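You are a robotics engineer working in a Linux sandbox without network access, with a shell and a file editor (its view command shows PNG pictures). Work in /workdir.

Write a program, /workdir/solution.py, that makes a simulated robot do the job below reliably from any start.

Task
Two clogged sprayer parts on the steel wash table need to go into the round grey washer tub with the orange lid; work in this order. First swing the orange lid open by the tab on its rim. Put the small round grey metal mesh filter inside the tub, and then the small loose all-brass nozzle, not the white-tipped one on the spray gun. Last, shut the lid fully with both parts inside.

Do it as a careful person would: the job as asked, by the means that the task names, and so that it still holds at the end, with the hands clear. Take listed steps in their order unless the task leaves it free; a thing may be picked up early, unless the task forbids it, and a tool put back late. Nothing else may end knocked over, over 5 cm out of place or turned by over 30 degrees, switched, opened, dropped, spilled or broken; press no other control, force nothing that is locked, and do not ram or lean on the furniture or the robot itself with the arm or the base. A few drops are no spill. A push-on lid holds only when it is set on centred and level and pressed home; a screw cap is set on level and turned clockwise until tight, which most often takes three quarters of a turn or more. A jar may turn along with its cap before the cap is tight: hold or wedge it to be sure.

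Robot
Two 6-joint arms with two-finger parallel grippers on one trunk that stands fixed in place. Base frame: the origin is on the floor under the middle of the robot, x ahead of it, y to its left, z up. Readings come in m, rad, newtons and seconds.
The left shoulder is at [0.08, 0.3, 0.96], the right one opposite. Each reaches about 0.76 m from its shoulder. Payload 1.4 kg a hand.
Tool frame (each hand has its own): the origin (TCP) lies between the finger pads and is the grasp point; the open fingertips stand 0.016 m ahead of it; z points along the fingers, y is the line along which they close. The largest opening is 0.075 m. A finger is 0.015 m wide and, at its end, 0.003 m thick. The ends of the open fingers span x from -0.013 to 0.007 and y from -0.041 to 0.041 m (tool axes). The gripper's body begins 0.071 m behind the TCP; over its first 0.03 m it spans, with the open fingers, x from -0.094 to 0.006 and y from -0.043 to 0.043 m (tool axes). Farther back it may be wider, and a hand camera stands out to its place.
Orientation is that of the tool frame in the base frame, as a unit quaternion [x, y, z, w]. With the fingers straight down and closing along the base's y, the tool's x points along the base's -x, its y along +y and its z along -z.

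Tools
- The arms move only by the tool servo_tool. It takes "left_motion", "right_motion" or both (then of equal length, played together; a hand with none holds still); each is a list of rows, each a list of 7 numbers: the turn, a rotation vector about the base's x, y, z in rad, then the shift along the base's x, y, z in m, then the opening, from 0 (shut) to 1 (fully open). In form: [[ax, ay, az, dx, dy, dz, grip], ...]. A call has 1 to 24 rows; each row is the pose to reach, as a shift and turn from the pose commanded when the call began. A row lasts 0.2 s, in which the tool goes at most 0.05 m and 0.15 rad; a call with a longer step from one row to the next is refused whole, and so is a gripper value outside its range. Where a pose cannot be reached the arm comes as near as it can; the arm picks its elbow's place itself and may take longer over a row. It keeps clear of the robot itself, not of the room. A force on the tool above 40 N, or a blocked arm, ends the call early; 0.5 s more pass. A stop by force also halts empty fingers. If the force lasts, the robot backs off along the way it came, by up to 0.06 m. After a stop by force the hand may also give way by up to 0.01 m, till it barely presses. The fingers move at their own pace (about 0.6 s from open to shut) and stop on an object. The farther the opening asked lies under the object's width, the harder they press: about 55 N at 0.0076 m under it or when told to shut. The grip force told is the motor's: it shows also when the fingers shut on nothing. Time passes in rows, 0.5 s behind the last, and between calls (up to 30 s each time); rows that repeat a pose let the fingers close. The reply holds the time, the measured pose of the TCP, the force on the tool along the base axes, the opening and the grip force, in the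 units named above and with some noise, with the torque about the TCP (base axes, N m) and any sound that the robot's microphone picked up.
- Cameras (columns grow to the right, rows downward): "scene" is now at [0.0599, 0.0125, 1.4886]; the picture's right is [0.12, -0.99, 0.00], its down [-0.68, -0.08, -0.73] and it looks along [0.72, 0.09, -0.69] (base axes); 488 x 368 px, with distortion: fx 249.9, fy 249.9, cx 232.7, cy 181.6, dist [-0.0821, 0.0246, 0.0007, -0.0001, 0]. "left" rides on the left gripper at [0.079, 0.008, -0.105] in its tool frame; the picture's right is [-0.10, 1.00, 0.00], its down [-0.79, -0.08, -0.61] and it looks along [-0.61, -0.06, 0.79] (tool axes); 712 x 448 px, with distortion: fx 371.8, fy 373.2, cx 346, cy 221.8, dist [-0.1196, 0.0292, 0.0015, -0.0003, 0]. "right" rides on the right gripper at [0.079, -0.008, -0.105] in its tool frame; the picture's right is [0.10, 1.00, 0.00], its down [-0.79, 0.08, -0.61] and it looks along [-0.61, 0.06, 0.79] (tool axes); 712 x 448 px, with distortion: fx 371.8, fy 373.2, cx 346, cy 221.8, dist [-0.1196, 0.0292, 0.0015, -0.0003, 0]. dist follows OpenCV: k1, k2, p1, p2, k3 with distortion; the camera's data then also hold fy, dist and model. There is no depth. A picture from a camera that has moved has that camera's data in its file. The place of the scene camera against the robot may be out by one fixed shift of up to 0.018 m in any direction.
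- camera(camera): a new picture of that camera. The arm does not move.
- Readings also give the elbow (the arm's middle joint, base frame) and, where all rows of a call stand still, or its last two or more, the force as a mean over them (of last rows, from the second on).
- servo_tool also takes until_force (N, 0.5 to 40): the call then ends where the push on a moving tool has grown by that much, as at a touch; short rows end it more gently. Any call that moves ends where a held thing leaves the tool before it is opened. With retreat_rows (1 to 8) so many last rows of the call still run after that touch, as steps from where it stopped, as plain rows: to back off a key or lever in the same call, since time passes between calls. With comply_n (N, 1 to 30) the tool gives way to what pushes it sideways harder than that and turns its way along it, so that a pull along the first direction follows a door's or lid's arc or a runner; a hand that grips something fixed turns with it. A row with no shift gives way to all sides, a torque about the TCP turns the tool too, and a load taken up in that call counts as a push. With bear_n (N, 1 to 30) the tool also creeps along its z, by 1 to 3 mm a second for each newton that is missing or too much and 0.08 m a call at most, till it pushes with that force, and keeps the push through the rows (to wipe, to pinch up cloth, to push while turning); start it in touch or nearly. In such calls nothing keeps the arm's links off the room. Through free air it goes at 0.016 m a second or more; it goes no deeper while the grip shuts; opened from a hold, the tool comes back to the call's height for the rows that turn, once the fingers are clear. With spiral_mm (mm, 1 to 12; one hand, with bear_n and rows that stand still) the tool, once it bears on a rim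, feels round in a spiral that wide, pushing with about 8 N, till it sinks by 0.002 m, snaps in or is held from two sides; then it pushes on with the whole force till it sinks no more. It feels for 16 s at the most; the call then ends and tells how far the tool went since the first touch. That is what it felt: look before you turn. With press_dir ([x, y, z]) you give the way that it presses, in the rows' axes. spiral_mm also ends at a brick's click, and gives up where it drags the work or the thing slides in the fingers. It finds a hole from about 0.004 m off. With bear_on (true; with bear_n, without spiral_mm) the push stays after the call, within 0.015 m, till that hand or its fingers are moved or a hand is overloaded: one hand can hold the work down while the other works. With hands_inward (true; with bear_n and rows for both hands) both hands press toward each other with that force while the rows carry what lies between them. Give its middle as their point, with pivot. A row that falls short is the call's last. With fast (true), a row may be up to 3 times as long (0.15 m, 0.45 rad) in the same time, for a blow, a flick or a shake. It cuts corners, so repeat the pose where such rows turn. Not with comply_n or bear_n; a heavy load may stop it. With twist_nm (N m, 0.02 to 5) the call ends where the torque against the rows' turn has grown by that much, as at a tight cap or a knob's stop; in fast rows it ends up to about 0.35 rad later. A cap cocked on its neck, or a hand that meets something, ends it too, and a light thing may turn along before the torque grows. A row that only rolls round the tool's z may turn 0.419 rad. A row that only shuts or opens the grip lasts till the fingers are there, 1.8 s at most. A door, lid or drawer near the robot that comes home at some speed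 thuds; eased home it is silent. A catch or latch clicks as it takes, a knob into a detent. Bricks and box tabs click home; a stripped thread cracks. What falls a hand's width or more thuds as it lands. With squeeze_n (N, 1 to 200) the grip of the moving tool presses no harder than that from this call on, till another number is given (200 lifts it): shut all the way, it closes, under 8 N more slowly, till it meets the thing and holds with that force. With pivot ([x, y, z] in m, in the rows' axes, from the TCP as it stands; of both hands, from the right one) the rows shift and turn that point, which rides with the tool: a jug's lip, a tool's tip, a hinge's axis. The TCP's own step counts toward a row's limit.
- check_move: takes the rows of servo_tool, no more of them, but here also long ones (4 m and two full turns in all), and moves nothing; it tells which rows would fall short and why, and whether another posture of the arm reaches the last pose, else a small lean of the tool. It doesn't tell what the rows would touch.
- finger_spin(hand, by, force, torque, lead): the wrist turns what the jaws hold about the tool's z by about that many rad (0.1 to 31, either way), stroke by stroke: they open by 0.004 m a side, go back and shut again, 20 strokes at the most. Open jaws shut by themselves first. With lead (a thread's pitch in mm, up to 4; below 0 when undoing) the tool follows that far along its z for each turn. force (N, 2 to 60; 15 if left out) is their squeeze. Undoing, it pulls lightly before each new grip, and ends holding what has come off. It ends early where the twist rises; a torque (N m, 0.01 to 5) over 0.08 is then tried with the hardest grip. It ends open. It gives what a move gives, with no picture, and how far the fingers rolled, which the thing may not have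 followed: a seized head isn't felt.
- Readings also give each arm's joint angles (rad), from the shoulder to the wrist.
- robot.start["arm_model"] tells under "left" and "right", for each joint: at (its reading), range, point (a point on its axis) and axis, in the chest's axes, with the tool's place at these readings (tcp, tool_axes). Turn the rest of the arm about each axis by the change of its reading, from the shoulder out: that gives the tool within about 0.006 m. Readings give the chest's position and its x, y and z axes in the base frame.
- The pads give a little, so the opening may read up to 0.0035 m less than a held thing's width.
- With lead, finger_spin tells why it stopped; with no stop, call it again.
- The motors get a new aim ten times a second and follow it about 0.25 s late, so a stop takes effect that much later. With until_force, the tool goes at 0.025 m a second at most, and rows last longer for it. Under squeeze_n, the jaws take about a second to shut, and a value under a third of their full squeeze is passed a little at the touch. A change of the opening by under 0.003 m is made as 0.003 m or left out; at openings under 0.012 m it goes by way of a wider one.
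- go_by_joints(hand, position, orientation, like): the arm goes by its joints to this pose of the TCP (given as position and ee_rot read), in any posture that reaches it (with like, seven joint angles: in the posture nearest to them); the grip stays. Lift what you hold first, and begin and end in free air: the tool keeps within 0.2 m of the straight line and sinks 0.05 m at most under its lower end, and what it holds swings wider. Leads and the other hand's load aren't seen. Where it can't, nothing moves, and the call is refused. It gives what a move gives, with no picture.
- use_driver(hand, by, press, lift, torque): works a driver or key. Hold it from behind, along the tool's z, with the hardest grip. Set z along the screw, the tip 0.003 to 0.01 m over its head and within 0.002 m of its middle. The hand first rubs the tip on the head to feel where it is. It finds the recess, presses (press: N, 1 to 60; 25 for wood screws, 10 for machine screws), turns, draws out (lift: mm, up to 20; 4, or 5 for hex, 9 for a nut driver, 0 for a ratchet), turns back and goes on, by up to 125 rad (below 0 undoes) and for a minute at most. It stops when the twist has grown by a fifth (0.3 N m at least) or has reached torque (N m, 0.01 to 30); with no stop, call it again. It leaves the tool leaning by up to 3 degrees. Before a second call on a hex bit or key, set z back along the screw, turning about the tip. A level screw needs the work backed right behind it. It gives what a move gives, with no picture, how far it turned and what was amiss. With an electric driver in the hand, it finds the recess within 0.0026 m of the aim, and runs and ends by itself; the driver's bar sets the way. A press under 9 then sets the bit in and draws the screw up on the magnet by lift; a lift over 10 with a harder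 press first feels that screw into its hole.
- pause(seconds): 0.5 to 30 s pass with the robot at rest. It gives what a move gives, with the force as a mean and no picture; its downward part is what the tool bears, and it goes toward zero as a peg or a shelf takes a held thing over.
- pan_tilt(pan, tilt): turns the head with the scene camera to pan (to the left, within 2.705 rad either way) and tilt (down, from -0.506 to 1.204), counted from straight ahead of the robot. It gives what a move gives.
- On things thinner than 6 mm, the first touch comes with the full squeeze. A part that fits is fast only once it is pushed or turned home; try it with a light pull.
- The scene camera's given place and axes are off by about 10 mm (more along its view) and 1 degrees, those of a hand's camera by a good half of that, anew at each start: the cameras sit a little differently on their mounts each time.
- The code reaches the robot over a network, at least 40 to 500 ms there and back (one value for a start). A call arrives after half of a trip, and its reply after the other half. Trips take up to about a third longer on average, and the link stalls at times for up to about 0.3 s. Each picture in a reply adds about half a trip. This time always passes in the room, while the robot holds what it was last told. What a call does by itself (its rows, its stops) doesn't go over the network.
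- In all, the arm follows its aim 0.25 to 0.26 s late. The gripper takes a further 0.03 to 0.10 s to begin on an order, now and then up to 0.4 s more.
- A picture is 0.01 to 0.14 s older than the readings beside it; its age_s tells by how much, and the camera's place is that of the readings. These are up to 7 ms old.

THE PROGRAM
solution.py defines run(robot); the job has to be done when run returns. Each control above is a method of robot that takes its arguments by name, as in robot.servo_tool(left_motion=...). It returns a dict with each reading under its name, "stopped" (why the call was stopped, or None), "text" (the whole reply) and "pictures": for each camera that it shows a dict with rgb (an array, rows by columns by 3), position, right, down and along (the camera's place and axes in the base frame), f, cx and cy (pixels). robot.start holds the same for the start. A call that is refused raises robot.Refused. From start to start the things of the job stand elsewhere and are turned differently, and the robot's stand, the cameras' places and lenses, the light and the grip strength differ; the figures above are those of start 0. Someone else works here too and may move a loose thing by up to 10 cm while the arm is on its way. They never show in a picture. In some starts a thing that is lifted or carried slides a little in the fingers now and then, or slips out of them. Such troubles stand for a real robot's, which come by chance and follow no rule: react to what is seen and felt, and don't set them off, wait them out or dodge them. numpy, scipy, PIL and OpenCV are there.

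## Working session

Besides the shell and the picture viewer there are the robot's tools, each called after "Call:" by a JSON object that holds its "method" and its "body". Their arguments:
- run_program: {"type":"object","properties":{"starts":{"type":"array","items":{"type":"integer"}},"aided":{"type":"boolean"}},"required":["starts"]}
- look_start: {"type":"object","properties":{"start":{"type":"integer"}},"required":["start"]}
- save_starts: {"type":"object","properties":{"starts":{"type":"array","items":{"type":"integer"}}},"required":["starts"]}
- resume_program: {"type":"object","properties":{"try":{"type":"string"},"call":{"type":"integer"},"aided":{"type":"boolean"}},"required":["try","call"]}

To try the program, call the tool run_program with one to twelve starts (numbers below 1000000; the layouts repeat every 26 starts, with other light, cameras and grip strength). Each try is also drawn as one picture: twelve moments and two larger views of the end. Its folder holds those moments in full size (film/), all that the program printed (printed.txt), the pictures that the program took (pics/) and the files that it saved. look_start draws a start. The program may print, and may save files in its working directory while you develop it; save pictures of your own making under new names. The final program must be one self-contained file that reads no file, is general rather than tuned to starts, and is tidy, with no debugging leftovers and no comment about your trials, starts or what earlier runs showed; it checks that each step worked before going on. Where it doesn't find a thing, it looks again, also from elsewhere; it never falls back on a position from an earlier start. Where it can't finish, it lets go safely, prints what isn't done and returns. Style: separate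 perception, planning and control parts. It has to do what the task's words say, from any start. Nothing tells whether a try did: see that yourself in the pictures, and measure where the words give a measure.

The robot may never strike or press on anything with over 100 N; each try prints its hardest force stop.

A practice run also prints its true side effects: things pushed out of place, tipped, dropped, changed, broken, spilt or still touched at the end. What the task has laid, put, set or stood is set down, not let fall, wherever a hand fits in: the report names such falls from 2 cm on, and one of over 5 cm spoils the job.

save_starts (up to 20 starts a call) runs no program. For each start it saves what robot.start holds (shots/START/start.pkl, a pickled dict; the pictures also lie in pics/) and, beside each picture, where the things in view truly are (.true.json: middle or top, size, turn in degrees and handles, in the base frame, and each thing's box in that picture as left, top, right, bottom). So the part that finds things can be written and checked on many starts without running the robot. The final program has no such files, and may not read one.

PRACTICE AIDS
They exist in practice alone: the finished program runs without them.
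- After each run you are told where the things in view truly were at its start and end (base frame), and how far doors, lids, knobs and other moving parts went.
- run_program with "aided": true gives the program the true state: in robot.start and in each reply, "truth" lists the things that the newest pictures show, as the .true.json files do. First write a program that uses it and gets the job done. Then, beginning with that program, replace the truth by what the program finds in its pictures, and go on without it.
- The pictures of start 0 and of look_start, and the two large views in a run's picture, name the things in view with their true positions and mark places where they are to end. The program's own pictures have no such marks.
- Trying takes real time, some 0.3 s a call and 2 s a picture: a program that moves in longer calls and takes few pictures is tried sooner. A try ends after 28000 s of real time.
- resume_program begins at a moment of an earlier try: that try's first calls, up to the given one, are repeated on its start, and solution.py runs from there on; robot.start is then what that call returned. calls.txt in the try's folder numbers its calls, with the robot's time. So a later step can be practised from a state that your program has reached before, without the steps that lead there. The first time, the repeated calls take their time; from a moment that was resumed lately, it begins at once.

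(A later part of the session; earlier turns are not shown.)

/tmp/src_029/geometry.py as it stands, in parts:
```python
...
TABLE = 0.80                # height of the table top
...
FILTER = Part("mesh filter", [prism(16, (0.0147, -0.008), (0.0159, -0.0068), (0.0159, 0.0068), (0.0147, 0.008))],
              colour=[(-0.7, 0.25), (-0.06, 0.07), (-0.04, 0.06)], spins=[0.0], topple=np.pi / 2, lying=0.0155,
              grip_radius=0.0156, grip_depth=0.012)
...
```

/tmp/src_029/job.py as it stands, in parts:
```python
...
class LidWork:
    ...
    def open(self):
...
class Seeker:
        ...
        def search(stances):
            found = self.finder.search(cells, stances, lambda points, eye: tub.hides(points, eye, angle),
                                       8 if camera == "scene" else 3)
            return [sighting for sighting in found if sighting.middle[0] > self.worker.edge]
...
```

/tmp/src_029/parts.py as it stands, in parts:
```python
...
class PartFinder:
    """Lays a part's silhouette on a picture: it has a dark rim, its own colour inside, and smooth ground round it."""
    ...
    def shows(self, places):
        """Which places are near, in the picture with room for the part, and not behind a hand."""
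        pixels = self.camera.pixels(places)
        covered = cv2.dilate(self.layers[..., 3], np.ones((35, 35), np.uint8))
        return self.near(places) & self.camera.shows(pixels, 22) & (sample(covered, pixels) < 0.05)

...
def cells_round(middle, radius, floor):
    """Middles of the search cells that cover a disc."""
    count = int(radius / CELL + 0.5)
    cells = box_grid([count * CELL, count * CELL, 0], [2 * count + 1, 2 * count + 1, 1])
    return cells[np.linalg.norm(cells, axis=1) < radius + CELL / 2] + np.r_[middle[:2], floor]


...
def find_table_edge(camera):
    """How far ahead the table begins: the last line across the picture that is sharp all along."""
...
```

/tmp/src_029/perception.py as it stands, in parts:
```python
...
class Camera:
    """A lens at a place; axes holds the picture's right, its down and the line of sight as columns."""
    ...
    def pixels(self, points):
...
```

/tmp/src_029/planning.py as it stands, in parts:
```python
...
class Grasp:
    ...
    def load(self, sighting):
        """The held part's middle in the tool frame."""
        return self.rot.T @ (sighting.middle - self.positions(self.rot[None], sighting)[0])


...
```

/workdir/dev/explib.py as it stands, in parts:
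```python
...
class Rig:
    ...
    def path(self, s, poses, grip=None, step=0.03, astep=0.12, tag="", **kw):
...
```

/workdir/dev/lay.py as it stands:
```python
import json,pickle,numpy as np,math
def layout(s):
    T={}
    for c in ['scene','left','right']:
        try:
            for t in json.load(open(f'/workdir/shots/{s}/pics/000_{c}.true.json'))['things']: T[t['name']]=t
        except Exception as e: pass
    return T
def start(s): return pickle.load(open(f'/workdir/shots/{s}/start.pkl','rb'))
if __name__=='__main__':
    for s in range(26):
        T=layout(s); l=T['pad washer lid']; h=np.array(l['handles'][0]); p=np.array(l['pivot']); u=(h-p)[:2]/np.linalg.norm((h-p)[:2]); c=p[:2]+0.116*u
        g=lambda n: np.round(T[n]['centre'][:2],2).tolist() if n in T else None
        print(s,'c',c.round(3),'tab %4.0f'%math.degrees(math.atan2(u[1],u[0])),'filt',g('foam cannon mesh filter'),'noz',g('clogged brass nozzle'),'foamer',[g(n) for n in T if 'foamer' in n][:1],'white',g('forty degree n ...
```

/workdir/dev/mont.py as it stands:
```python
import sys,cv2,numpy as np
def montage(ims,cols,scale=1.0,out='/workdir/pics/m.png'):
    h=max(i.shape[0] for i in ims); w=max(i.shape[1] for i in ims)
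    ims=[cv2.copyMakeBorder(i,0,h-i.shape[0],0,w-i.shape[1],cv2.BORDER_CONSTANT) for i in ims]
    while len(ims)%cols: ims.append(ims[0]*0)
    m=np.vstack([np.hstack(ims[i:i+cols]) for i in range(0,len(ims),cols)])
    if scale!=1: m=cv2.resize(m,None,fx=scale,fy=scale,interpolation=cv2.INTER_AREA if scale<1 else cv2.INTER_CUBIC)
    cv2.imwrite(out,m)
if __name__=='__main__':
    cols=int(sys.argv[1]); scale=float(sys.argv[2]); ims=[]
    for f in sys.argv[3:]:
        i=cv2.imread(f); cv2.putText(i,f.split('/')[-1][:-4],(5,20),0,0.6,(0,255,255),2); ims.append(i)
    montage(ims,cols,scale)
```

View /workdir/pics/m.png

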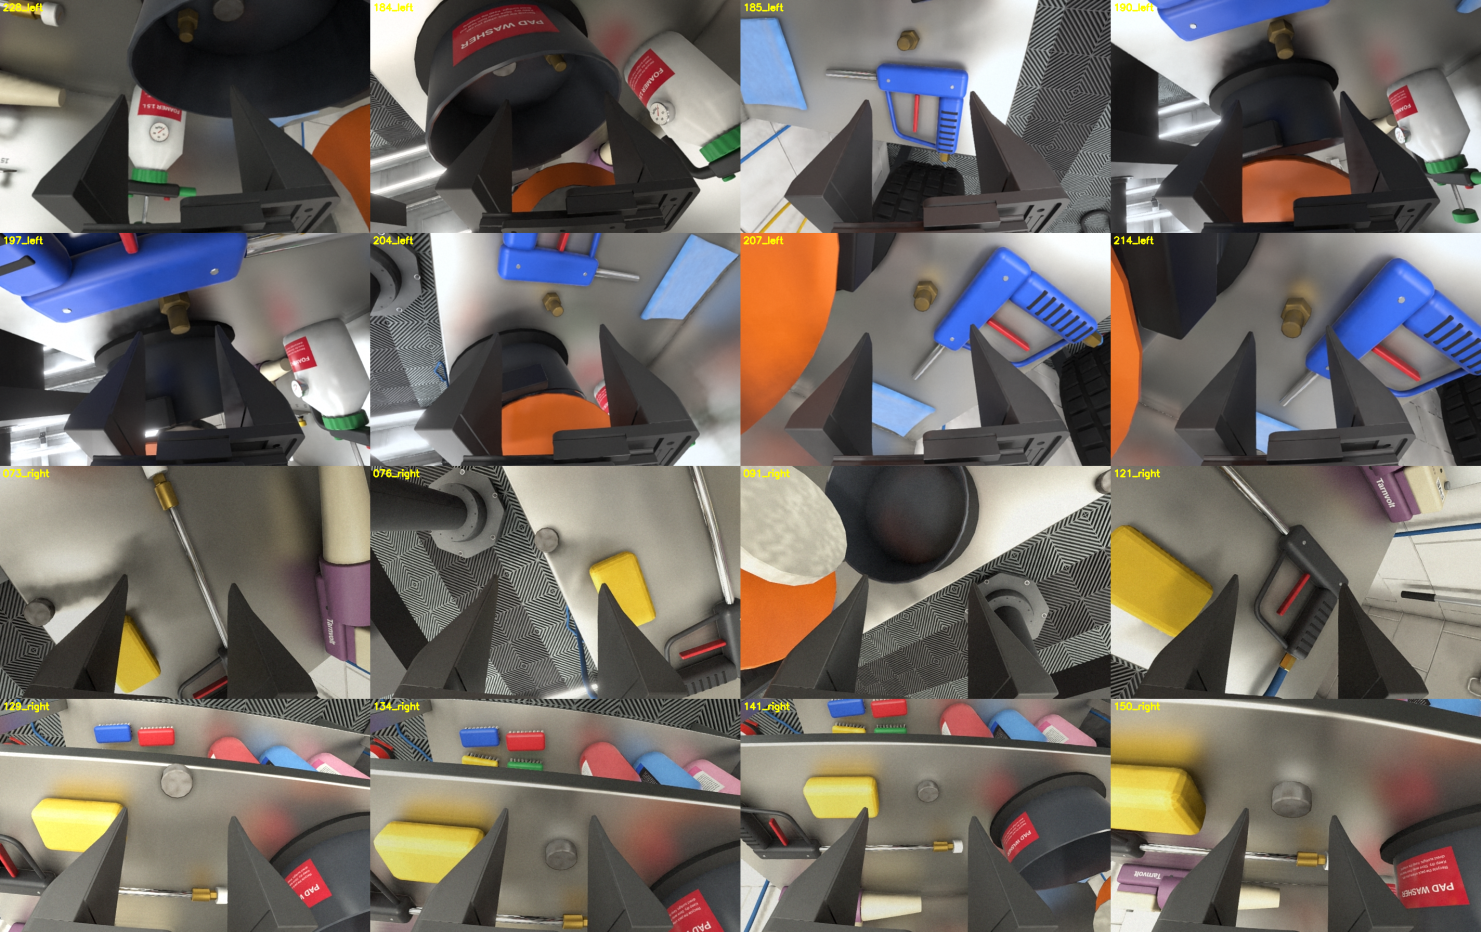

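```bash
cd /workdir && cat src/parts.py; sed -n '/^class Odds/,/^def plan_view/p' src/planning.py; sed -n '/^def find_table_edge/,/^def \|^class /p' src/perception.py; cat dev/base.py
```

```text
CELL = 0.04
CELL_SPOTS = box_grid([CELL / 2, CELL / 2, 0], [21, 21, 1])


class Sighting:
    """A part as one picture shows it: its middle, the turn of its axes, how well it fits, and what it stands on."""

    def __init__(self, middle, stance, score, floor):
        self.middle, self.stance, self.score, self.floor = middle, stance, score, floor

    def apart_from(self, others, distance):
        return all(np.linalg.norm(self.middle - other.middle) > distance for other in others)


class PartFinder:
    """Lays a part's silhouette on a picture: it has a dark rim, its own colour inside, and smooth ground round it."""

    POINTS = 36

    def __init__(self, camera, part, blockers, farthest):
        self.camera, self.part, self.farthest = camera, part, farthest
        r, g, b = np.moveaxis(np.log(camera.picture["rgb"].astype(np.float32) + 12), -1, 0)
        covered = np.zeros(r.shape, np.float32)
        depths = (blockers[:, :3] - camera.place) @ camera.axes[:, 2]
        for (u, v), radius, depth in zip(camera.pixels(blockers[:, :3]), blockers[:, 3], depths):
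            if depth > 0.02:
                cv2.circle(covered, (int(u), int(v)), int(radius * camera.focal[0] / depth), 1.0, -1)
        covered = cv2.morphologyEx(covered, cv2.MORPH_CLOSE, np.ones((11, 11), np.uint8))
        colours = np.dstack([(r + g + b) / 3, (r + g) / 2 - b, r - g])
        greys = colours[(np.abs(colours[..., 1:]).max(2) < 0.22) & (colours[..., 0] > 4.2) & (r < 5.55)]
        steel = np.median(greys, 0) if len(greys) else [4.2, 0, 0]
        self.layers = np.dstack([colours - steel, covered]).astype(np.float32)
        self.blurred = {}

    def silhouette(self, middle, stance):
        """Points along the silhouette, as pixels from the middle's, and their outward normals."""
        centre = self.camera.pixels(middle)
        pieces = [self.camera.pixels(piece @ stance.T + middle) - centre for piece in self.part.pieces]
        zoom = 60 / max(np.abs(piece).max() for piece in pieces)
        mask = np.zeros((129, 129), np.uint8)
        for piece in pieces:
            cv2.fillConvexPoly(mask, cv2.convexHull(np.round(piece * zoom + 64).astype(np.int32)), 1)
        rim = max(cv2.findContours(mask, cv2.RETR_EXTERNAL, cv2.CHAIN_APPROX_NONE)[0], key=len)[:, 0] - 64.0
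        marks = np.arange(self.POINTS) * len(rim) // self.POINTS
        along = unit(rim[(marks + 4) % len(rim)] - rim[marks - 4])
        return rim[marks] / zoom, along[:, ::-1] * [-1, 1]

    def scores(self, centres, rim, normals, reach, floor):
        """The fit, up to about 1, of a silhouette at these pixels; the rim is probed reach pixels to each side."""
        blur = round(reach * 1.6) / 4
        if blur not in self.blurred:
            self.blurred[blur] = cv2.GaussianBlur(self.layers, (0, 0), blur)
        probes = np.concatenate([rim + k * reach * normals for k in (-1, 0, 1, 2.2)] + [0.4 * rim], -2)
        values = cv2.remap(self.blurred[blur], (centres[:, None] + probes).astype(np.float32), None,
                           cv2.INTER_LINEAR, borderValue=(0, 0, 0, 1))
        inner, on, outer, ground, core = np.split(values, 5, axis=1)
        seen = np.maximum(inner[..., 3], ground[..., 3]) < 0.05

        def mean(x, scale):
            return np.sum(seen * x / (np.abs(x) + scale), 1) / np.maximum(seen.sum(1), 0.75 * self.POINTS)
        dark_rim = (inner + outer)[..., 0] / 2 - on[..., 0]
        brighter, yellower = (inner - outer)[..., 0], (inner - outer)[..., 1]
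        if self.part.colour[1, 0] > 0:
            edge = mean(yellower + np.where(brighter > 0.1, 0.3 * brighter, dark_rim), 0.09)
        else:
            edge = mean(dark_rim, 0.03) if floor == TABLE else mean(brighter, 0.12)
        rough = np.maximum(np.abs(ground - outer)[..., :2] - 0.08, 0).sum(-1)
        light = core[..., 0].mean(1, keepdims=True)
        core[..., 0] = light - np.clip(ground[..., 0].mean(1, keepdims=True), 0, np.maximum(light, 0))
        odd = np.abs(core[..., :3] - np.clip(core[..., :3], *self.part.colour.T))
        return edge - 0.5 * mean(rough, 0.2) - mean(odd @ [floor == TABLE, 1, 1], 0.15)

    def size(self, middle):
        """The part's radius in pixels."""
        return self.part.radius * self.camera.focal[0] / ((middle - self.camera.place) @ self.camera.axes[:, 2])

    def shows(self, places):
        """Which places are near, in the picture with room for the part, and not behind a hand."""
        pixels = self.camera.pixels(places)
        covered = cv2.dilate(self.layers[..., 3], np.ones((35, 35), np.uint8))
        return self.near(places) & self.camera.shows(pixels, 22) & (sample(covered, pixels) < 0.05)

    def near(self, places):
        return np.linalg.norm(places - self.camera.place, axis=1) < self.farthest

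    def search(self, cells, stances, hides, count):
        """The best sightings in square cells of a floor, leaving out the places that hides tells are hidden."""
        cells = cells[self.near(cells) & self.camera.shows(self.camera.pixels(cells), -60) & (self.size(cells) > 2.5)]
        found = [sighting for stance, cell in itertools.product(stances, cells) for sighting in self.scan(cell, stance)]
        found = sorted(found, key=lambda sighting: -sighting.score)[:20 * count]
        found = [s for s in found if not hides(s.middle[None], self.camera.place)[0]][:4 * count]
        best = sorted(map(self.refine, found), key=lambda sighting: -sighting.score)
        return [sighting for k, sighting in enumerate(best) if sighting.apart_from(best[:k], 0.025)][:count]

    def scan(self, cell, stance):
        """The best rough fits in one cell. From near by, an error in the camera's height changes the part's size."""
        middle, eye = cell + self.part.half_height(stance) * UP, self.camera.place
        spots, size = middle + CELL_SPOTS, self.size(middle)
        rim, normals = self.silhouette(middle, stance)
        rims = rim * (self.size(spots) / size)[:, None, None]
        for scale in 1.1 ** np.arange(-2, 3) if np.linalg.norm(middle - eye) < 0.25 else [1.0]:
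            scores = self.scores(self.camera.pixels(spots), scale * rims, normals, max(1.3, 0.2 * size), cell[2])
            yield Sighting(eye + (spots[np.argmax(scores)] - eye) / scale, stance, scores.max(), cell[2])

    def refine(self, sighting):
        """Fits the place in the picture, and weighs the distance told by size against that told by the floor."""
        middle, stance, floor, eye = sighting.middle, sighting.stance, sighting.floor, self.camera.place
        size = self.size(middle)
        for reach, span, stretch, twist in ((0.15, 0.2, 0.08, 1.0), (0.08, 0.06, 0.025, 0.3)):
            centres = self.camera.pixels(middle) + box_grid([max(span * size, 0.7)] * 2, [13, 13])

            def fit(stance, scale):
                rim, normals = self.silhouette(middle, stance)
                return self.scores(centres, rim * scale - 0.6 * normals, normals, max(1.3, reach * size), floor)
            scale = 1.0
            if size > 10:
                stance = max(self.part.variants(stance, twist), key=lambda variant: fit(variant, 1.0).max())
                scale = max(1 + np.linspace(-stretch, stretch, 9), key=lambda scale: fit(stance, scale).max())
            table = fit(stance, scale)
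            middle = eye + self.camera.rays(centres[np.argmax(table)])[0] * np.linalg.norm(middle - eye) / scale
        ray, by_size = unit(middle - eye), np.linalg.norm(middle - eye)
        by_floor = (floor + self.part.half_height(stance) - eye[2]) / min(ray[2], -0.05)
        doubts = np.array([0.7 * by_size / size, max(0.004 / abs(ray[2]), 0.5 * abs(by_size - by_floor))])
        distance = np.average([by_size, by_floor], weights=doubts ** -2)
        score = table.max() - self.part.unlikeliness(stance) - min(3 * math.log(by_size / by_floor) ** 2, 0.2)
        return Sighting(eye + distance * ray, stance, score, floor)

    def clutter(self, sighting):
        """Places near a part where the picture shows sharp edges, which the bare steel has not."""
        layers = cv2.GaussianBlur(self.layers, (0, 0), 1.5)
        sharp = np.abs(layers - cv2.GaussianBlur(layers, (0, 0), 4))[..., :2].max(2) > 0.045
        places = sighting.middle * [1, 1, 0] + box_grid([0.08, 0.08, 0], [54, 54, 1]) + (sighting.floor + 0.01) * UP
        pixels = self.camera.pixels(places)
        apart = np.linalg.norm(pixels - self.camera.pixels(sighting.middle), axis=1) / self.size(sighting.middle)
        covered = sample(cv2.dilate(layers[..., 3], np.ones((17, 17), np.uint8)), pixels) > 0.05
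        return places[self.camera.shows(pixels) & (sample(sharp.astype(float), pixels) > 0.5) & ~covered & (apart > 2)]


def cells_round(middle, radius, floor):
    """Middles of the search cells that cover a disc."""
    count = int(radius / CELL + 0.5)
    cells = box_grid([count * CELL, count * CELL, 0], [2 * count + 1, 2 * count + 1, 1])
    return cells[np.linalg.norm(cells, axis=1) < radius + CELL / 2] + np.r_[middle[:2], floor]


class Odds:
    """How likely a part is to be in each cell of the table and of the tub's floor."""

    def __init__(self, tub, edge):
        table = box_grid([4 * CELL, 14 * CELL, 0], [9, 29, 1]) + [edge + 4.5 * CELL, 0, TABLE]
        apart = np.linalg.norm((table - tub.middle)[:, :2], axis=1)
        in_tub = cells_round(tub.middle, 0.07, TUB_FLOOR)
        self.cells = np.vstack([table[apart > 0.11], in_tub])
        self.weights = np.r_[np.exp(-(apart[apart > 0.11] / 0.3) ** 2), np.full(len(in_tub), 0.1)]

    def nearness(self, place, spread):
        return np.exp(-0.5 * np.sum((self.cells - place)[:, :2] ** 2, 1) / spread ** 2)

    def expect(self, place, spread):
        self.weights += 20 * self.nearness(place, spread)

    def favour(self, sighting):
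        self.weights *= 1 + 60 * max(sighting.score - 0.25, 0) * self.nearness(sighting.middle, CELL / 2)

    def rule_out(self, seen):
        """Takes in a fruitless look at the likeliest cell, which showed these cells."""
        self.weights[np.argmax(self.weights)] *= 0.3
        self.weights[seen] *= 0.05


def find_table_edge(camera):
    """How far ahead the table begins: the last line across the picture that is sharp all along."""
    light = cv2.GaussianBlur(np.log(camera.picture["rgb"].astype(np.float32).mean(2) + 12), (0, 0), 0.8)
    ahead = np.arange(0.22, 0.55, 0.002)
    x, y = np.meshgrid(ahead, np.linspace(-0.4, 0.4, 81), indexing="ij")
    profile = sample(light, camera.pixels(np.stack([x, y, 0 * x + TABLE], -1)))
    step = np.median(profile[3:] - profile[:-3], 1)
    return float(ahead[np.nonzero(step >= 0.6 * step.max())[0][-1]])


def find_foamer(camera):
    """Where the pump bottle behind the tub stands, by its green collar and the green cap above it."""
    r, g, b = np.moveaxis(camera.picture["rgb"].astype(np.float32) + 12, -1, 0)
    green = cv2.GaussianBlur(np.clip(np.log(g / np.maximum(r, b)) / 0.25, 0, 1), (0, 0), 2.5)
    places = box_grid([0.25, 0.4], [101, 161]) + [0.85, 0]
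    collar, cap = (sample(green, camera.pixels(np.c_[places, np.full(len(places), z)] + [dx, 0, 0]))
                   for dx, z in ((-0.02, 1.003), (0.0, 1.122)))
    score = collar * cap
    return np.average(places, 0, score ** 4) if score.max() > 0.1 else None
import sys,pickle,time,os
os.environ['OMP_NUM_THREADS']='1'; os.environ['OPENBLAS_NUM_THREADS']='1'
exec(''.join(open(f'/workdir/src/{n}.py').read() for n in('geometry','perception','parts','planning')))
import lay
np.set_printoptions(suppress=True,linewidth=200)
def room_of(s):
    T=lay.layout(s); l=T['pad washer lid']; h=np.array(l['handles'][0]); p=np.array(l['pivot']); u=unit((h-p)[:2]); c=p[:2]+0.116*u
    return Room(Tub(*c,math.atan2(u[1],u[0])),np.array(T['forty degree nozzle']['centre'][:2])+[0.23,0.185])
def arms_of(s): st=lay.start(s); return {k:Arm(st,k) for k in SIDES}
def head(room): return round(math.degrees(math.atan2(room.tub.axes[1,0],room.tub.axes[0,0])))
```

```bash
cd /workdir && R=runs/029_start; python3 dev/mont.py 3 0.7 ${R}97/pics/{142_right,147_right,228_left}.png ${R}75/pics/{076_right,095_right,125_right}.png
```

```text
(no output)
```

View /workdir/pics/m.png

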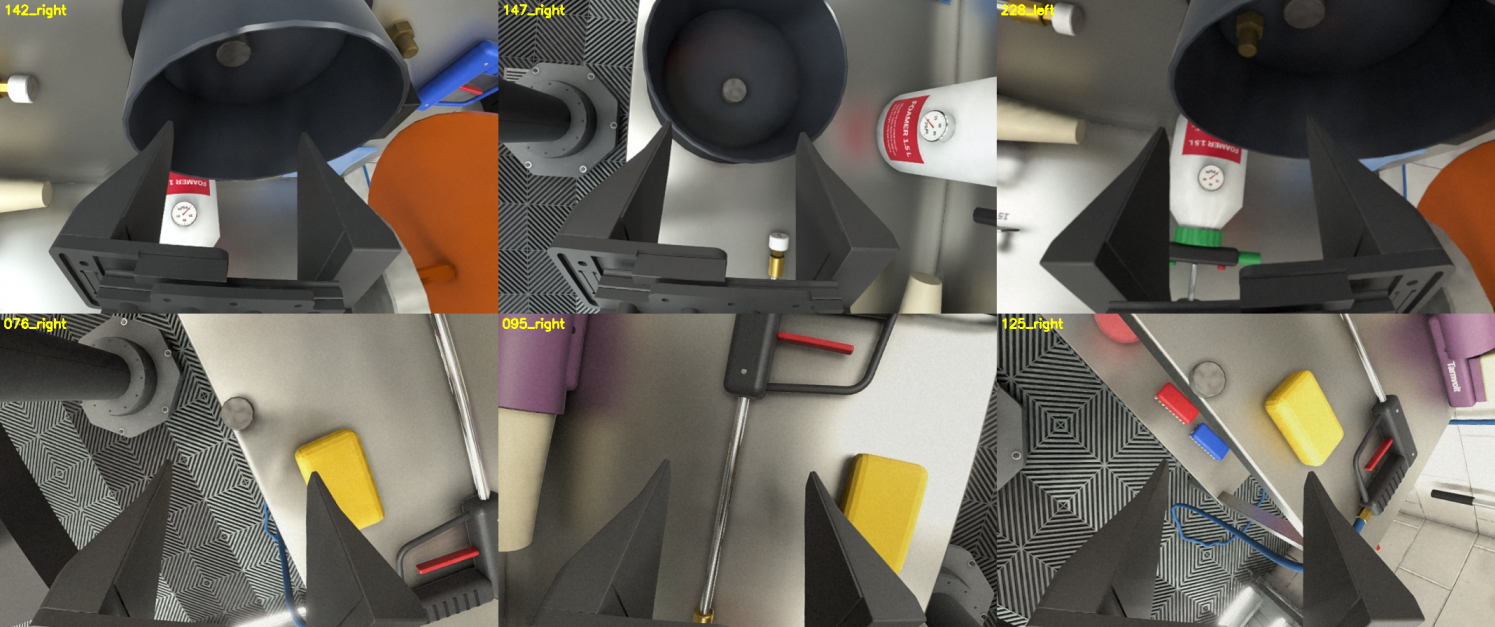

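```bash
cd /workdir && cat > dev/t_75.py <<'EOF'
import sys,glob,json; sys.path.insert(0,'/workdir/dev')
from base import *
run='/workdir/runs/029_start75'
def cam(f):
    P=json.load(open(f[:-3]+'json')); P['rgb']=cv2.imread(f)[...,::-1]; return Camera(P)
c=cam(run+'/pics/007_scene.png'); print('edge raw',find_table_edge(c))
true=np.array([0.435,-0.324,0.808])
for f in sorted(glob.glob(run+'/pics/*.png')):
    n=int(f.split('/')[-1][:3])
    if not 68<n<131: continue
    c=cam(f); px=c.pixels(true)
    if not c.shows(px,-10): print(f[-14:],'not in view'); continue
    F=PartFinder(c,FILTER,np.zeros((0,4)),2.0 if 'scene' in f else 0.55)
    S=F.search(cells_round(true,0.06,TABLE),FILTER.stances[:1],lambda p,e:np.zeros(1,bool),2)
    print(f[-14:],px.round(),[(round(s.score,2),s.middle.round(3)) for s in S])
EOF
python3 dev/t_75.py
```

```text
edge raw 0.41200000000000014
/069_scene.png [330. 247.] [(np.float64(0.42), array([ 0.436, -0.343,  0.808])), (np.float64(0.22), array([ 0.42 , -0.311,  0.808]))]
/073_right.png [ 69. 260.] [(np.float64(0.39), array([ 0.431, -0.338,  0.811])), (np.float64(0.15), array([ 0.403, -0.305,  0.804]))]
/076_right.png [332. 117.] [(np.float64(0.45), array([ 0.432, -0.342,  0.817])), (np.float64(0.18), array([ 0.376, -0.288,  0.809]))]
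s/082_left.png not in view
/087_right.png not in view
/091_right.png not in view
/095_right.png [595. 435.] [(np.float64(0.31), array([ 0.453, -0.334,  0.81 ])), (np.float64(0.29), array([ 0.414, -0.338,  0.821]))]
s/100_left.png not in view
/105_right.png not in view
/108_right.png not in view
s/113_left.png [ 20. 269.] []
s/116_left.png not in view
/121_right.png not in view
/125_right.png [289.  73.] [(np.float64(0.57), array([ 0.425, -0.337,  0.822])), (np.float64(0.21), array([ 0.428, -0.266,  0.791]))]
/129_right.png [342. 131.] [(np.float64(0.37), array([ 0.442, -0.324,  0.825])), (np.float64(0.17), array([ 0.445, -0.293,  0.795]))]
```

Call:
{"method": "run_program", "body": {"starts": [81,83,84,85,87,88,89]}}

```text
start 81: the program ran to its end; ended at 255 s after 167 calls; force stops 0; side effects: none; picture: runs/030_start81/film.png
truly, at the start (base frame, m): pad washer lid middle [0.56, -0.012, 0.917], turned to -0.0 degrees (shut 0.0, open 95.0); foam cannon mesh filter middle [0.437, -0.261, 0.808], turned -35.0 degrees; pad washer middle [0.561, -0.019, 0.855], turned -170.0 degrees; clogged brass nozzle middle [0.463, 0.166, 0.817], turned -62.0 degrees; air blow gun middle [0.6, 0.352, 0.812], turned 61.0 degrees; wash sponge middle [0.5, -0.43, 0.817]; air blow gun trigger middle [0.562, 0.345, 0.812], turned to -0.0 degrees (shut 0.0, open 18.0); forty degree nozzle middle [0.64, -0.235, 0.816], turned 90.0 degrees; pad washer crank middle [0.525, -0.023, 0.945], turned to -0.0 degrees (shut 0.0, open 360.0); spray gun trigger middle [0.584, -0.568, 0.816], turned to -0.0 degrees (shut 0.0, open 18.0); spray gun middle [0.577, -0.445, 0.816], turned 86.0 degrees
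truly, at the end (base frame, m): pad washer lid middle [0.56, -0.012, 0.917], turned to 0.0 degrees (shut 0.0, open 95.0); foam cannon mesh filter middle [0.553, 0.008, 0.82], turned -59.0 degrees; pad washer middle [0.561, -0.02, 0.855], turned -170.0 degrees; clogged brass nozzle middle [0.607, 0.013, 0.829], turned -122.0 degrees; wash sponge middle [0.5, -0.43, 0.817]; air blow gun middle [0.6, 0.352, 0.812], turned 61.0 degrees; air blow gun trigger middle [0.562, 0.345, 0.812], turned to -0.0 degrees (shut 0.0, open 18.0); spray gun trigger middle [0.584, -0.568, 0.816], turned to -0.0 degrees (shut 0.0, open 18.0); spray gun middle [0.577, -0.445, 0.816], turned 86.0 degrees; forty degree nozzle middle [0.64, -0.235, 0.816], turned 90.0 degrees; pad washer crank middle [0.525, -0.024, 0.945], turned to 2.0 degrees (shut 0.0, open 360.0)
truly, parts that move: pad washer lid turns from 0 (shut) to 95 (open) degrees: -0 at the start, -0 to 90.5 on the way, 0 at the end; air blow gun trigger turns from 0 (shut) to 18 (open) degrees: -0 at the start, -0 to -0 on the way, -0 at the end; pad washer crank turns from 0 (shut) to 360 (open) degrees: -0 at the start, -0.2 to 2 on the way, 2 at the end; spray gun trigger turns from 0 (shut) to 18 (open) degrees: -0 at the start, -0 to -0 on the way, -0 at the end; foamer vent button slides from 0 (shut) to 3 (open) mm: -0 at the start, -0 to -0 on the way, -0 at the end; foamer pump slides from 0 (shut) to 55 (open) mm: -0 at the start, -0 to -0 on the way, -0 at the end; foamer thumb trigger slides from 0 (shut) to 3 (open) mm: -0 at the start, -0 to -0 on the way, -0 at the end; sprung scrubbing wheel slides from 0 (shut) to 24 (open) mm: -0 at the start, -0 to 16.9 on the way, 16.9 at the end
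Done: both parts are in the tub and the lid is shut.

start 83: the program ran to its end; ended at 275 s after 158 calls; force stops 0; side effects: none; picture: runs/030_start83/film.png
truly, at the start (base frame, m): pad washer lid middle [0.484, 0.026, 0.917], turned to -0.0 degrees (shut 0.0, open 95.0); foam cannon mesh filter middle [0.389, -0.271, 0.808], turned 177.0 degrees; pad washer middle [0.484, 0.019, 0.855], turned -177.0 degrees; clogged brass nozzle middle [0.438, 0.261, 0.817], turned -57.0 degrees; wash sponge middle [0.45, -0.38, 0.817]; air blow gun middle [0.55, 0.402, 0.812], turned 61.0 degrees; forty degree nozzle middle [0.59, -0.185, 0.816], turned 90.0 degrees; spray gun trigger middle [0.534, -0.518, 0.816], turned to -0.0 degrees (shut 0.0, open 18.0); spray gun middle [0.527, -0.395, 0.816], turned 86.0 degrees; pad washer crank middle [0.447, 0.019, 0.945], turned to -0.0 degrees (shut 0.0, open 360.0); microfiber towel middle [0.825, 0.34, 0.803], its own corners [[0.911, 0.253, 0.801], [0.912, 0.26, 0.803], [0.907, 0.259, 0.804], [0.903, 0.257, 0.806]], 27% lying open
truly, at the end (base frame, m): pad washer lid middle [0.487, 0.023, 0.917], turned to 0.0 degrees (shut 0.0, open 95.0); foam cannon mesh filter middle [0.467, 0.041, 0.82], turned -178.0 degrees; pad washer middle [0.487, 0.015, 0.855], turned -179.0 degrees; clogged brass nozzle middle [0.528, 0.04, 0.829], turned -139.0 degrees; wash sponge middle [0.45, -0.38, 0.817]; air blow gun middle [0.55, 0.402, 0.812], turned 61.0 degrees; air blow gun trigger middle [0.512, 0.395, 0.812], turned to -0.0 degrees (shut 0.0, open 18.0); spray gun trigger middle [0.534, -0.518, 0.816], turned to -0.0 degrees (shut 0.0, open 18.0); spray gun middle [0.527, -0.395, 0.816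], turned 86.0 degrees; forty degree nozzle middle [0.59, -0.185, 0.816], turned 90.0 degrees; pad washer crank middle [0.451, 0.017, 0.945], turned to 0.7 degrees (shut 0.0, open 360.0); sprung scrubbing wheel middle [0.487, 0.018, 0.856], slid to 0.0169 (shut 0.0, open 0.024)
truly, parts that move: pad washer lid turns from 0 (shut) to 95 (open) degrees: -0 at the start, -0 to 89.8 on the way, 0 at the end; spray gun trigger turns from 0 (shut) to 18 (open) degrees: -0 at the start, -0 to -0 on the way, -0 at the end; pad washer crank turns from 0 (shut) to 360 (open) degrees: -0 at the start, -0.3 to 0.9 on the way, 0.7 at the end; air blow gun trigger turns from 0 (shut) to 18 (open) degrees: -0 at the start, -0 to -0 on the way, -0 at the end; foamer vent button slides from 0 (shut) to 3 (open) mm: -0 at the start, -0 to -0 on the way, -0 at the end; foamer pump slides from 0 (shut) to 55 (open) mm: -0 at the start, -0 to -0 on the way, -0 at the end; foamer thumb trigger slides from 0 (shut) to 3 (open) mm: -0 at the start, -0 to -0 on the way, -0 at the end; sprung scrubbing wheel slides from 0 (shut) to 24 (open) mm: -0 at the start, -0 to 16.9 on the way, 16.9 at the end
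Done: both parts are in the tub and the lid is shut.

start 84: the program ran to its end; ended at 242 s after 158 calls; force stops 0; side effects: none; picture: runs/030_start84/film.png
truly, at the start (base frame, m): pad washer lid middle [0.518, 0.018, 0.917], turned to -0.0 degrees (shut 0.0, open 95.0); foam cannon mesh filter middle [0.399, -0.181, 0.808], turned 76.0 degrees; pad washer middle [0.525, 0.022, 0.855], turned -61.0 degrees; clogged brass nozzle middle [0.429, 0.293, 0.817], turned -171.0 degrees; wash sponge middle [0.45, -0.38, 0.817]; air blow gun middle [0.55, 0.402, 0.812], turned 61.0 degrees; air blow gun trigger middle [0.512, 0.395, 0.812], turned to -0.0 degrees (shut 0.0, open 18.0); forty degree nozzle middle [0.59, -0.185, 0.816], turned 90.0 degrees; spray gun trigger middle [0.534, -0.518, 0.816], turned to -0.0 degrees (shut 0.0, open 18.0); spray gun middle [0.527, -0.395, 0.816], turned 86.0 degrees; pad washer crank middle [0.541, -0.011, 0.945], turned to -0.0 degrees (shut 0.0, open 360.0); microfiber towel middle [0.825, 0.34, 0.803], its own corners [[0.911, 0.253, 0.801], [0.912, 0.26, 0.803], [0.907, 0.259, 0.804], [0.903, 0.257, 0.806]], 27% lying open
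truly, at the end (base frame, m): pad washer lid middle [0.519, 0.018, 0.917], turned to 0.0 degrees (shut 0.0, open 95.0); pad washer middle [0.525, 0.022, 0.855], turned -61.0 degrees; wash sponge middle [0.45, -0.38, 0.817]; air blow gun middle [0.55, 0.402, 0.812], turned 61.0 degrees; air blow gun trigger middle [0.512, 0.395, 0.812], turned to -0.0 degrees (shut 0.0, open 18.0); spray gun trigger middle [0.534, -0.518, 0.816], turned to -0.0 degrees (shut 0.0, open 18.0); spray gun middle [0.527, -0.395, 0.816], turned 86.0 degrees; forty degree nozzle middle [0.59, -0.185, 0.816], turned 90.0 degrees; pad washer crank middle [0.541, -0.011, 0.945], turned to 0.0 degrees (shut 0.0, open 360.0)
truly, parts that move: pad washer lid turns from 0 (shut) to 95 (open) degrees: -0 at the start, -0 to 88.2 on the way, 0 at the end; air blow gun trigger turns from 0 (shut) to 18 (open) degrees: -0 at the start, -0 to -0 on the way, -0 at the end; spray gun trigger turns from 0 (shut) to 18 (open) degrees: -0 at the start, -0 to -0 on the way, -0 at the end; pad washer crank turns from 0 (shut) to 360 (open) degrees: -0 at the start, -0.6 to -0 on the way, 0 at the end; foamer vent button slides from 0 (shut) to 3 (open) mm: -0 at the start, -0 to -0 on the way, -0 at the end; foamer pump slides from 0 (shut) to 55 (open) mm: -0 at the start, -0 to -0 on the way, -0 at the end; foamer thumb trigger slides from 0 (shut) to 3 (open) mm: -0 at the start, -0 to -0 on the way, -0 at the end; sprung scrubbing wheel slides from 0 (shut) to 24 (open) mm: -0 at the start, -0 to 16.9 on the way, 16.9 at the end
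Done: both parts are in the tub and the lid is shut.

start 85: the program ran to its end; ended at 332 s after 198 calls; force stops 0; side effects: none; picture: runs/030_start85/film.png
truly, at the start (base frame, m): pad washer lid middle [0.534, 0.025, 0.917], turned to -0.0 degrees (shut 0.0, open 95.0); foam cannon mesh filter middle [0.428, -0.214, 0.808], turned -115.0 degrees; pad washer middle [0.534, 0.032, 0.855], turned -2.0 degrees; clogged brass nozzle middle [0.391, 0.234, 0.817], turned -168.0 degrees; air blow gun middle [0.55, 0.352, 0.812], turned 61.0 degrees; air blow gun trigger middle [0.512, 0.345, 0.812], turned to -0.0 degrees (shut 0.0, open 18.0); wash sponge middle [0.45, -0.43, 0.817]; forty degree nozzle middle [0.59, -0.235, 0.816], turned 90.0 degrees; spray gun trigger middle [0.534, -0.568, 0.816], turned to -0.0 degrees (shut 0.0, open 18.0); spray gun middle [0.527, -0.445, 0.816], turned 86.0 degrees; pad washer crank middle [0.571, 0.029, 0.945], turned to -0.0 degrees (shut 0.0, open 360.0); microfiber towel middle [0.825, 0.29, 0.803], its own corners [[0.911, 0.203, 0.801], [0.912, 0.21, 0.803], [0.907, 0.209, 0.804], [0.903, 0.207, 0.806]], 27% lying open
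truly, at the end (base frame, m): pad washer lid middle [0.533, 0.025, 0.917], turned to 0.0 degrees (shut 0.0, open 95.0); pad washer middle [0.533, 0.033, 0.855], turned -3.0 degrees; wash sponge middle [0.45, -0.43, 0.817]; air blow gun middle [0.55, 0.352, 0.812], turned 61.0 degrees; air blow gun trigger middle [0.512, 0.345, 0.812], turned to -0.0 degrees (shut 0.0, open 18.0); spray gun trigger middle [0.534, -0.568, 0.816], turned to -0.0 degrees (shut 0.0, open 18.0); spray gun middle [0.527, -0.445, 0.816], turned 86.0 degrees; forty degree nozzle middle [0.59, -0.235, 0.816], turned 90.0 degrees; pad washer crank middle [0.57, 0.029, 0.945], turned to 0.6 degrees (shut 0.0, open 360.0)
truly, parts that move: pad washer lid turns from 0 (shut) to 95 (open) degrees: -0 at the start, -0 to 90.9 on the way, 0 at the end; air blow gun trigger turns from 0 (shut) to 18 (open) degrees: -0 at the start, -0 to -0 on the way, -0 at the end; spray gun trigger turns from 0 (shut) to 18 (open) degrees: -0 at the start, -0 to -0 on the way, -0 at the end; pad washer crank turns from 0 (shut) to 360 (open) degrees: -0 at the start, -1.6 to 1 on the way, 0.6 at the end; foamer vent button slides from 0 (shut) to 3 (open) mm: -0 at the start, -0 to -0 on the way, -0 at the end; foamer pump slides from 0 (shut) to 55 (open) mm: -0 at the start, -0 to -0 on the way, -0 at the end; foamer thumb trigger slides from 0 (shut) to 3 (open) mm: -0 at the start, -0 to -0 on the way, -0 at the end; sprung scrubbing wheel slides from 0 (shut) to 24 (open) mm: -0 at the start, -0 to 16.9 on the way, 16.9 at the end
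Done: both parts are in the tub and the lid is shut.

start 87: the program ran to its end; ended at 291 s after 192 calls; force stops 0; side effects: none; picture: runs/030_start87/film.png
truly, at the start (base frame, m): pad washer lid middle [0.609, -0.008, 0.917], turned to -0.0 degrees (shut 0.0, open 95.0); foam cannon mesh filter middle [0.45, -0.243, 0.808], turned -71.0 degrees; pad washer middle [0.607, -0.001, 0.855], turned 12.0 degrees; clogged brass nozzle middle [0.597, 0.264, 0.817], turned -92.0 degrees; wash sponge middle [0.5, -0.38, 0.817]; air blow gun middle [0.6, 0.402, 0.812], turned 61.0 degrees; air blow gun trigger middle [0.562, 0.395, 0.812], turned to -0.0 degrees (shut 0.0, open 18.0); forty degree nozzle middle [0.64, -0.185, 0.816], turned 90.0 degrees; spray gun trigger middle [0.584, -0.518, 0.816], turned to -0.0 degrees (shut 0.0, open 18.0); spray gun middle [0.577, -0.395, 0.816], turned 86.0 degrees; pad washer crank middle [0.644, 0.005, 0.945], turned to -0.0 degrees (shut 0.0, open 360.0)
truly, at the end (base frame, m): pad washer lid middle [0.606, -0.009, 0.917], turned to -0.0 degrees (shut 0.0, open 95.0); pad washer middle [0.605, -0.001, 0.855], turned 11.0 degrees; wash sponge middle [0.5, -0.38, 0.817]; air blow gun middle [0.6, 0.402, 0.812], turned 61.0 degrees; air blow gun trigger middle [0.562, 0.395, 0.812], turned to -0.0 degrees (shut 0.0, open 18.0); spray gun trigger middle [0.584, -0.518, 0.816], turned to -0.0 degrees (shut 0.0, open 18.0); spray gun middle [0.577, -0.395, 0.816], turned 86.0 degrees; forty degree nozzle middle [0.64, -0.185, 0.816], turned 90.0 degrees
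truly, parts that move: pad washer lid turns from 0 (shut) to 95 (open) degrees: -0 at the start, -0 to 88.5 on the way, -0 at the end; air blow gun trigger turns from 0 (shut) to 18 (open) degrees: -0 at the start, -0 to -0 on the way, -0 at the end; spray gun trigger turns from 0 (shut) to 18 (open) degrees: -0 at the start, -0 to -0 on the way, -0 at the end; pad washer crank turns from 0 (shut) to 360 (open) degrees: -0 at the start, -1.5 to -0 on the way, -1 at the end; foamer pump slides from 0 (shut) to 55 (open) mm: -0 at the start, -0 to -0 on the way, -0 at the end; foamer vent button slides from 0 (shut) to 3 (open) mm: -0 at the start, -0 to -0 on the way, -0 at the end; foamer thumb trigger slides from 0 (shut) to 3 (open) mm: -0 at the start, -0 to -0 on the way, -0 at the end; sprung scrubbing wheel slides from 0 (shut) to 24 (open) mm: -0 at the start, -0 to 5.5 on the way, 5.5 at the end
Done: both parts are in the tub and the lid is shut.

start 88: the program ran to its end; ended at 315 s after 164 calls; force stops 0; side effects: none; picture: runs/030_start88/film.png
truly, at the start (base frame, m): pad washer lid middle [0.586, 0.046, 0.917], turned to -0.0 degrees (shut 0.0, open 95.0); foam cannon mesh filter middle [0.4, -0.279, 0.808], turned 107.0 degrees; pad washer middle [0.585, 0.039, 0.855], turned 170.0 degrees; wash sponge middle [0.45, -0.38, 0.817]; air blow gun middle [0.55, 0.402, 0.812], turned 61.0 degrees; air blow gun trigger middle [0.512, 0.395, 0.812], turned to -0.0 degrees (shut 0.0, open 18.0); forty degree nozzle middle [0.59, -0.185, 0.816], turned 90.0 degrees; spray gun trigger middle [0.534, -0.518, 0.816], turned to -0.0 degrees (shut 0.0, open 18.0); spray gun middle [0.527, -0.395, 0.816], turned 86.0 degrees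; pad washer crank middle [0.549, 0.047, 0.945], turned to -0.0 degrees (shut 0.0, open 360.0); microfiber towel middle [0.825, 0.34, 0.803], its own corners [[0.911, 0.253, 0.801], [0.912, 0.26, 0.803], [0.907, 0.259, 0.804], [0.903, 0.257, 0.806]], 27% lying open
truly, at the end (base frame, m): pad washer lid middle [0.586, 0.046, 0.917], turned to 0.0 degrees (shut 0.0, open 95.0); foam cannon mesh filter middle [0.585, 0.052, 0.82], turned -147.0 degrees; pad washer middle [0.584, 0.039, 0.855], turned 170.0 degrees; clogged brass nozzle middle [0.626, 0.062, 0.829], turned -14.0 degrees; wash sponge middle [0.45, -0.38, 0.817]; air blow gun middle [0.55, 0.402, 0.812], turned 61.0 degrees; air blow gun trigger middle [0.512, 0.395, 0.812], turned to -0.0 degrees (shut 0.0, open 18.0); spray gun trigger middle [0.534, -0.518, 0.816], turned to -0.0 degrees (shut 0.0, open 18.0); spray gun middle [0.527, -0.395, 0.816], turned 86.0 degrees; forty degree nozzle middle [0.59, -0.185, 0.816], turned 90.0 degrees; pad washer crank middle [0.549, 0.047, 0.945], turned to 0.9 degrees (shut 0.0, open 360.0); blower trigger middle [0.85, -0.445, 0.971], slid to -0.0 (shut 0.0, open 0.003)
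truly, parts that move: pad washer lid turns from 0 (shut) to 95 (open) degrees: -0 at the start, -0 to 90.9 on the way, 0 at the end; air blow gun trigger turns from 0 (shut) to 18 (open) degrees: -0 at the start, -0 to -0 on the way, -0 at the end; spray gun trigger turns from 0 (shut) to 18 (open) degrees: -0 at the start, -0 to -0 on the way, -0 at the end; pad washer crank turns from 0 (shut) to 360 (open) degrees: -0 at the start, -0.2 to 1 on the way, 0.9 at the end; foamer vent button slides from 0 (shut) to 3 (open) mm: -0 at the start, -0 to -0 on the way, -0 at the end; foamer pump slides from 0 (shut) to 55 (open) mm: -0 at the start, -0 to -0 on the way, -0 at the end; foamer thumb trigger slides from 0 (shut) to 3 (open) mm: -0 at the start, -0 to -0 on the way, -0 at the end; sprung scrubbing wheel slides from 0 (shut) to 24 (open) mm: -0 at the start, -0 to 16.9 on the way, 16.9 at the end
Done: both parts are in the tub and the lid is shut.

start 89: the program ran to its end; ended at 311 s after 185 calls; force stops 0; side effects: none; picture: runs/030_start89/film.png
truly, at the start (base frame, m): pad washer lid middle [0.58, -0.028, 0.917], turned to -0.0 degrees (shut 0.0, open 95.0); foam cannon mesh filter middle [0.412, -0.171, 0.808], turned 99.0 degrees; pad washer middle [0.579, -0.035, 0.855], turned 170.0 degrees; clogged brass nozzle middle [0.472, 0.149, 0.817], turned -131.0 degrees; air blow gun middle [0.55, 0.352, 0.812], turned 61.0 degrees; air blow gun trigger middle [0.512, 0.345, 0.812], turned to -0.0 degrees (shut 0.0, open 18.0); wash sponge middle [0.45, -0.43, 0.817]; forty degree nozzle middle [0.59, -0.235, 0.816], turned 90.0 degrees; spray gun trigger middle [0.534, -0.568, 0.816], turned to -0.0 degrees (shut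 0.0, open 18.0); pad washer crank middle [0.543, -0.027, 0.945], turned to -0.0 degrees (shut 0.0, open 360.0); spray gun middle [0.527, -0.445, 0.816], turned 86.0 degrees; microfiber towel middle [0.825, 0.29, 0.803], its own corners [[0.911, 0.203, 0.801], [0.912, 0.21, 0.803], [0.907, 0.209, 0.804], [0.903, 0.207, 0.806]], 27% lying open
truly, at the end (base frame, m): pad washer lid middle [0.577, -0.028, 0.917], turned to 0.0 degrees (shut 0.0, open 95.0); foam cannon mesh filter middle [0.555, -0.052, 0.82], turned 90.0 degrees; pad washer middle [0.576, -0.035, 0.855], turned 171.0 degrees; clogged brass nozzle middle [0.598, -0.013, 0.829], turned 123.0 degrees; wash sponge middle [0.45, -0.43, 0.817]; air blow gun middle [0.55, 0.352, 0.812], turned 61.0 degrees; air blow gun trigger middle [0.512, 0.345, 0.812], turned to -0.0 degrees (shut 0.0, open 18.0); spray gun trigger middle [0.534, -0.568, 0.816], turned to -0.0 degrees (shut 0.0, open 18.0); spray gun middle [0.527, -0.445, 0.816], turned 86.0 degrees; forty degree nozzle middle [0.59, -0.235, 0.816], turned 90.0 degrees; pad washer crank middle [0.54, -0.028, 0.945], turned to 0.7 degrees (shut 0.0, open 360.0)
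truly, parts that move: pad washer lid turns from 0 (shut) to 95 (open) degrees: -0 at the start, -0 to 90.5 on the way, 0 at the end; air blow gun trigger turns from 0 (shut) to 18 (open) degrees: -0 at the start, -0 to -0 on the way, -0 at the end; spray gun trigger turns from 0 (shut) to 18 (open) degrees: -0 at the start, -0 to -0 on the way, -0 at the end; pad washer crank turns from 0 (shut) to 360 (open) degrees: -0 at the start, -0.1 to 1.2 on the way, 0.7 at the end; foamer vent button slides from 0 (shut) to 3 (open) mm: -0 at the start, -0 to -0 on the way, -0 at the end; foamer pump slides from 0 (shut) to 55 (open) mm: -0 at the start, -0 to -0 on the way, -0 at the end; foamer thumb trigger slides from 0 (shut) to 3 (open) mm: -0 at the start, -0 to -0 on the way, -0 at the end; sprung scrubbing wheel slides from 0 (shut) to 24 (open) mm: -0 at the start, -0 to 16.9 on the way, 16.9 at the end
Done: both parts are in the tub and the lid is shut.
```

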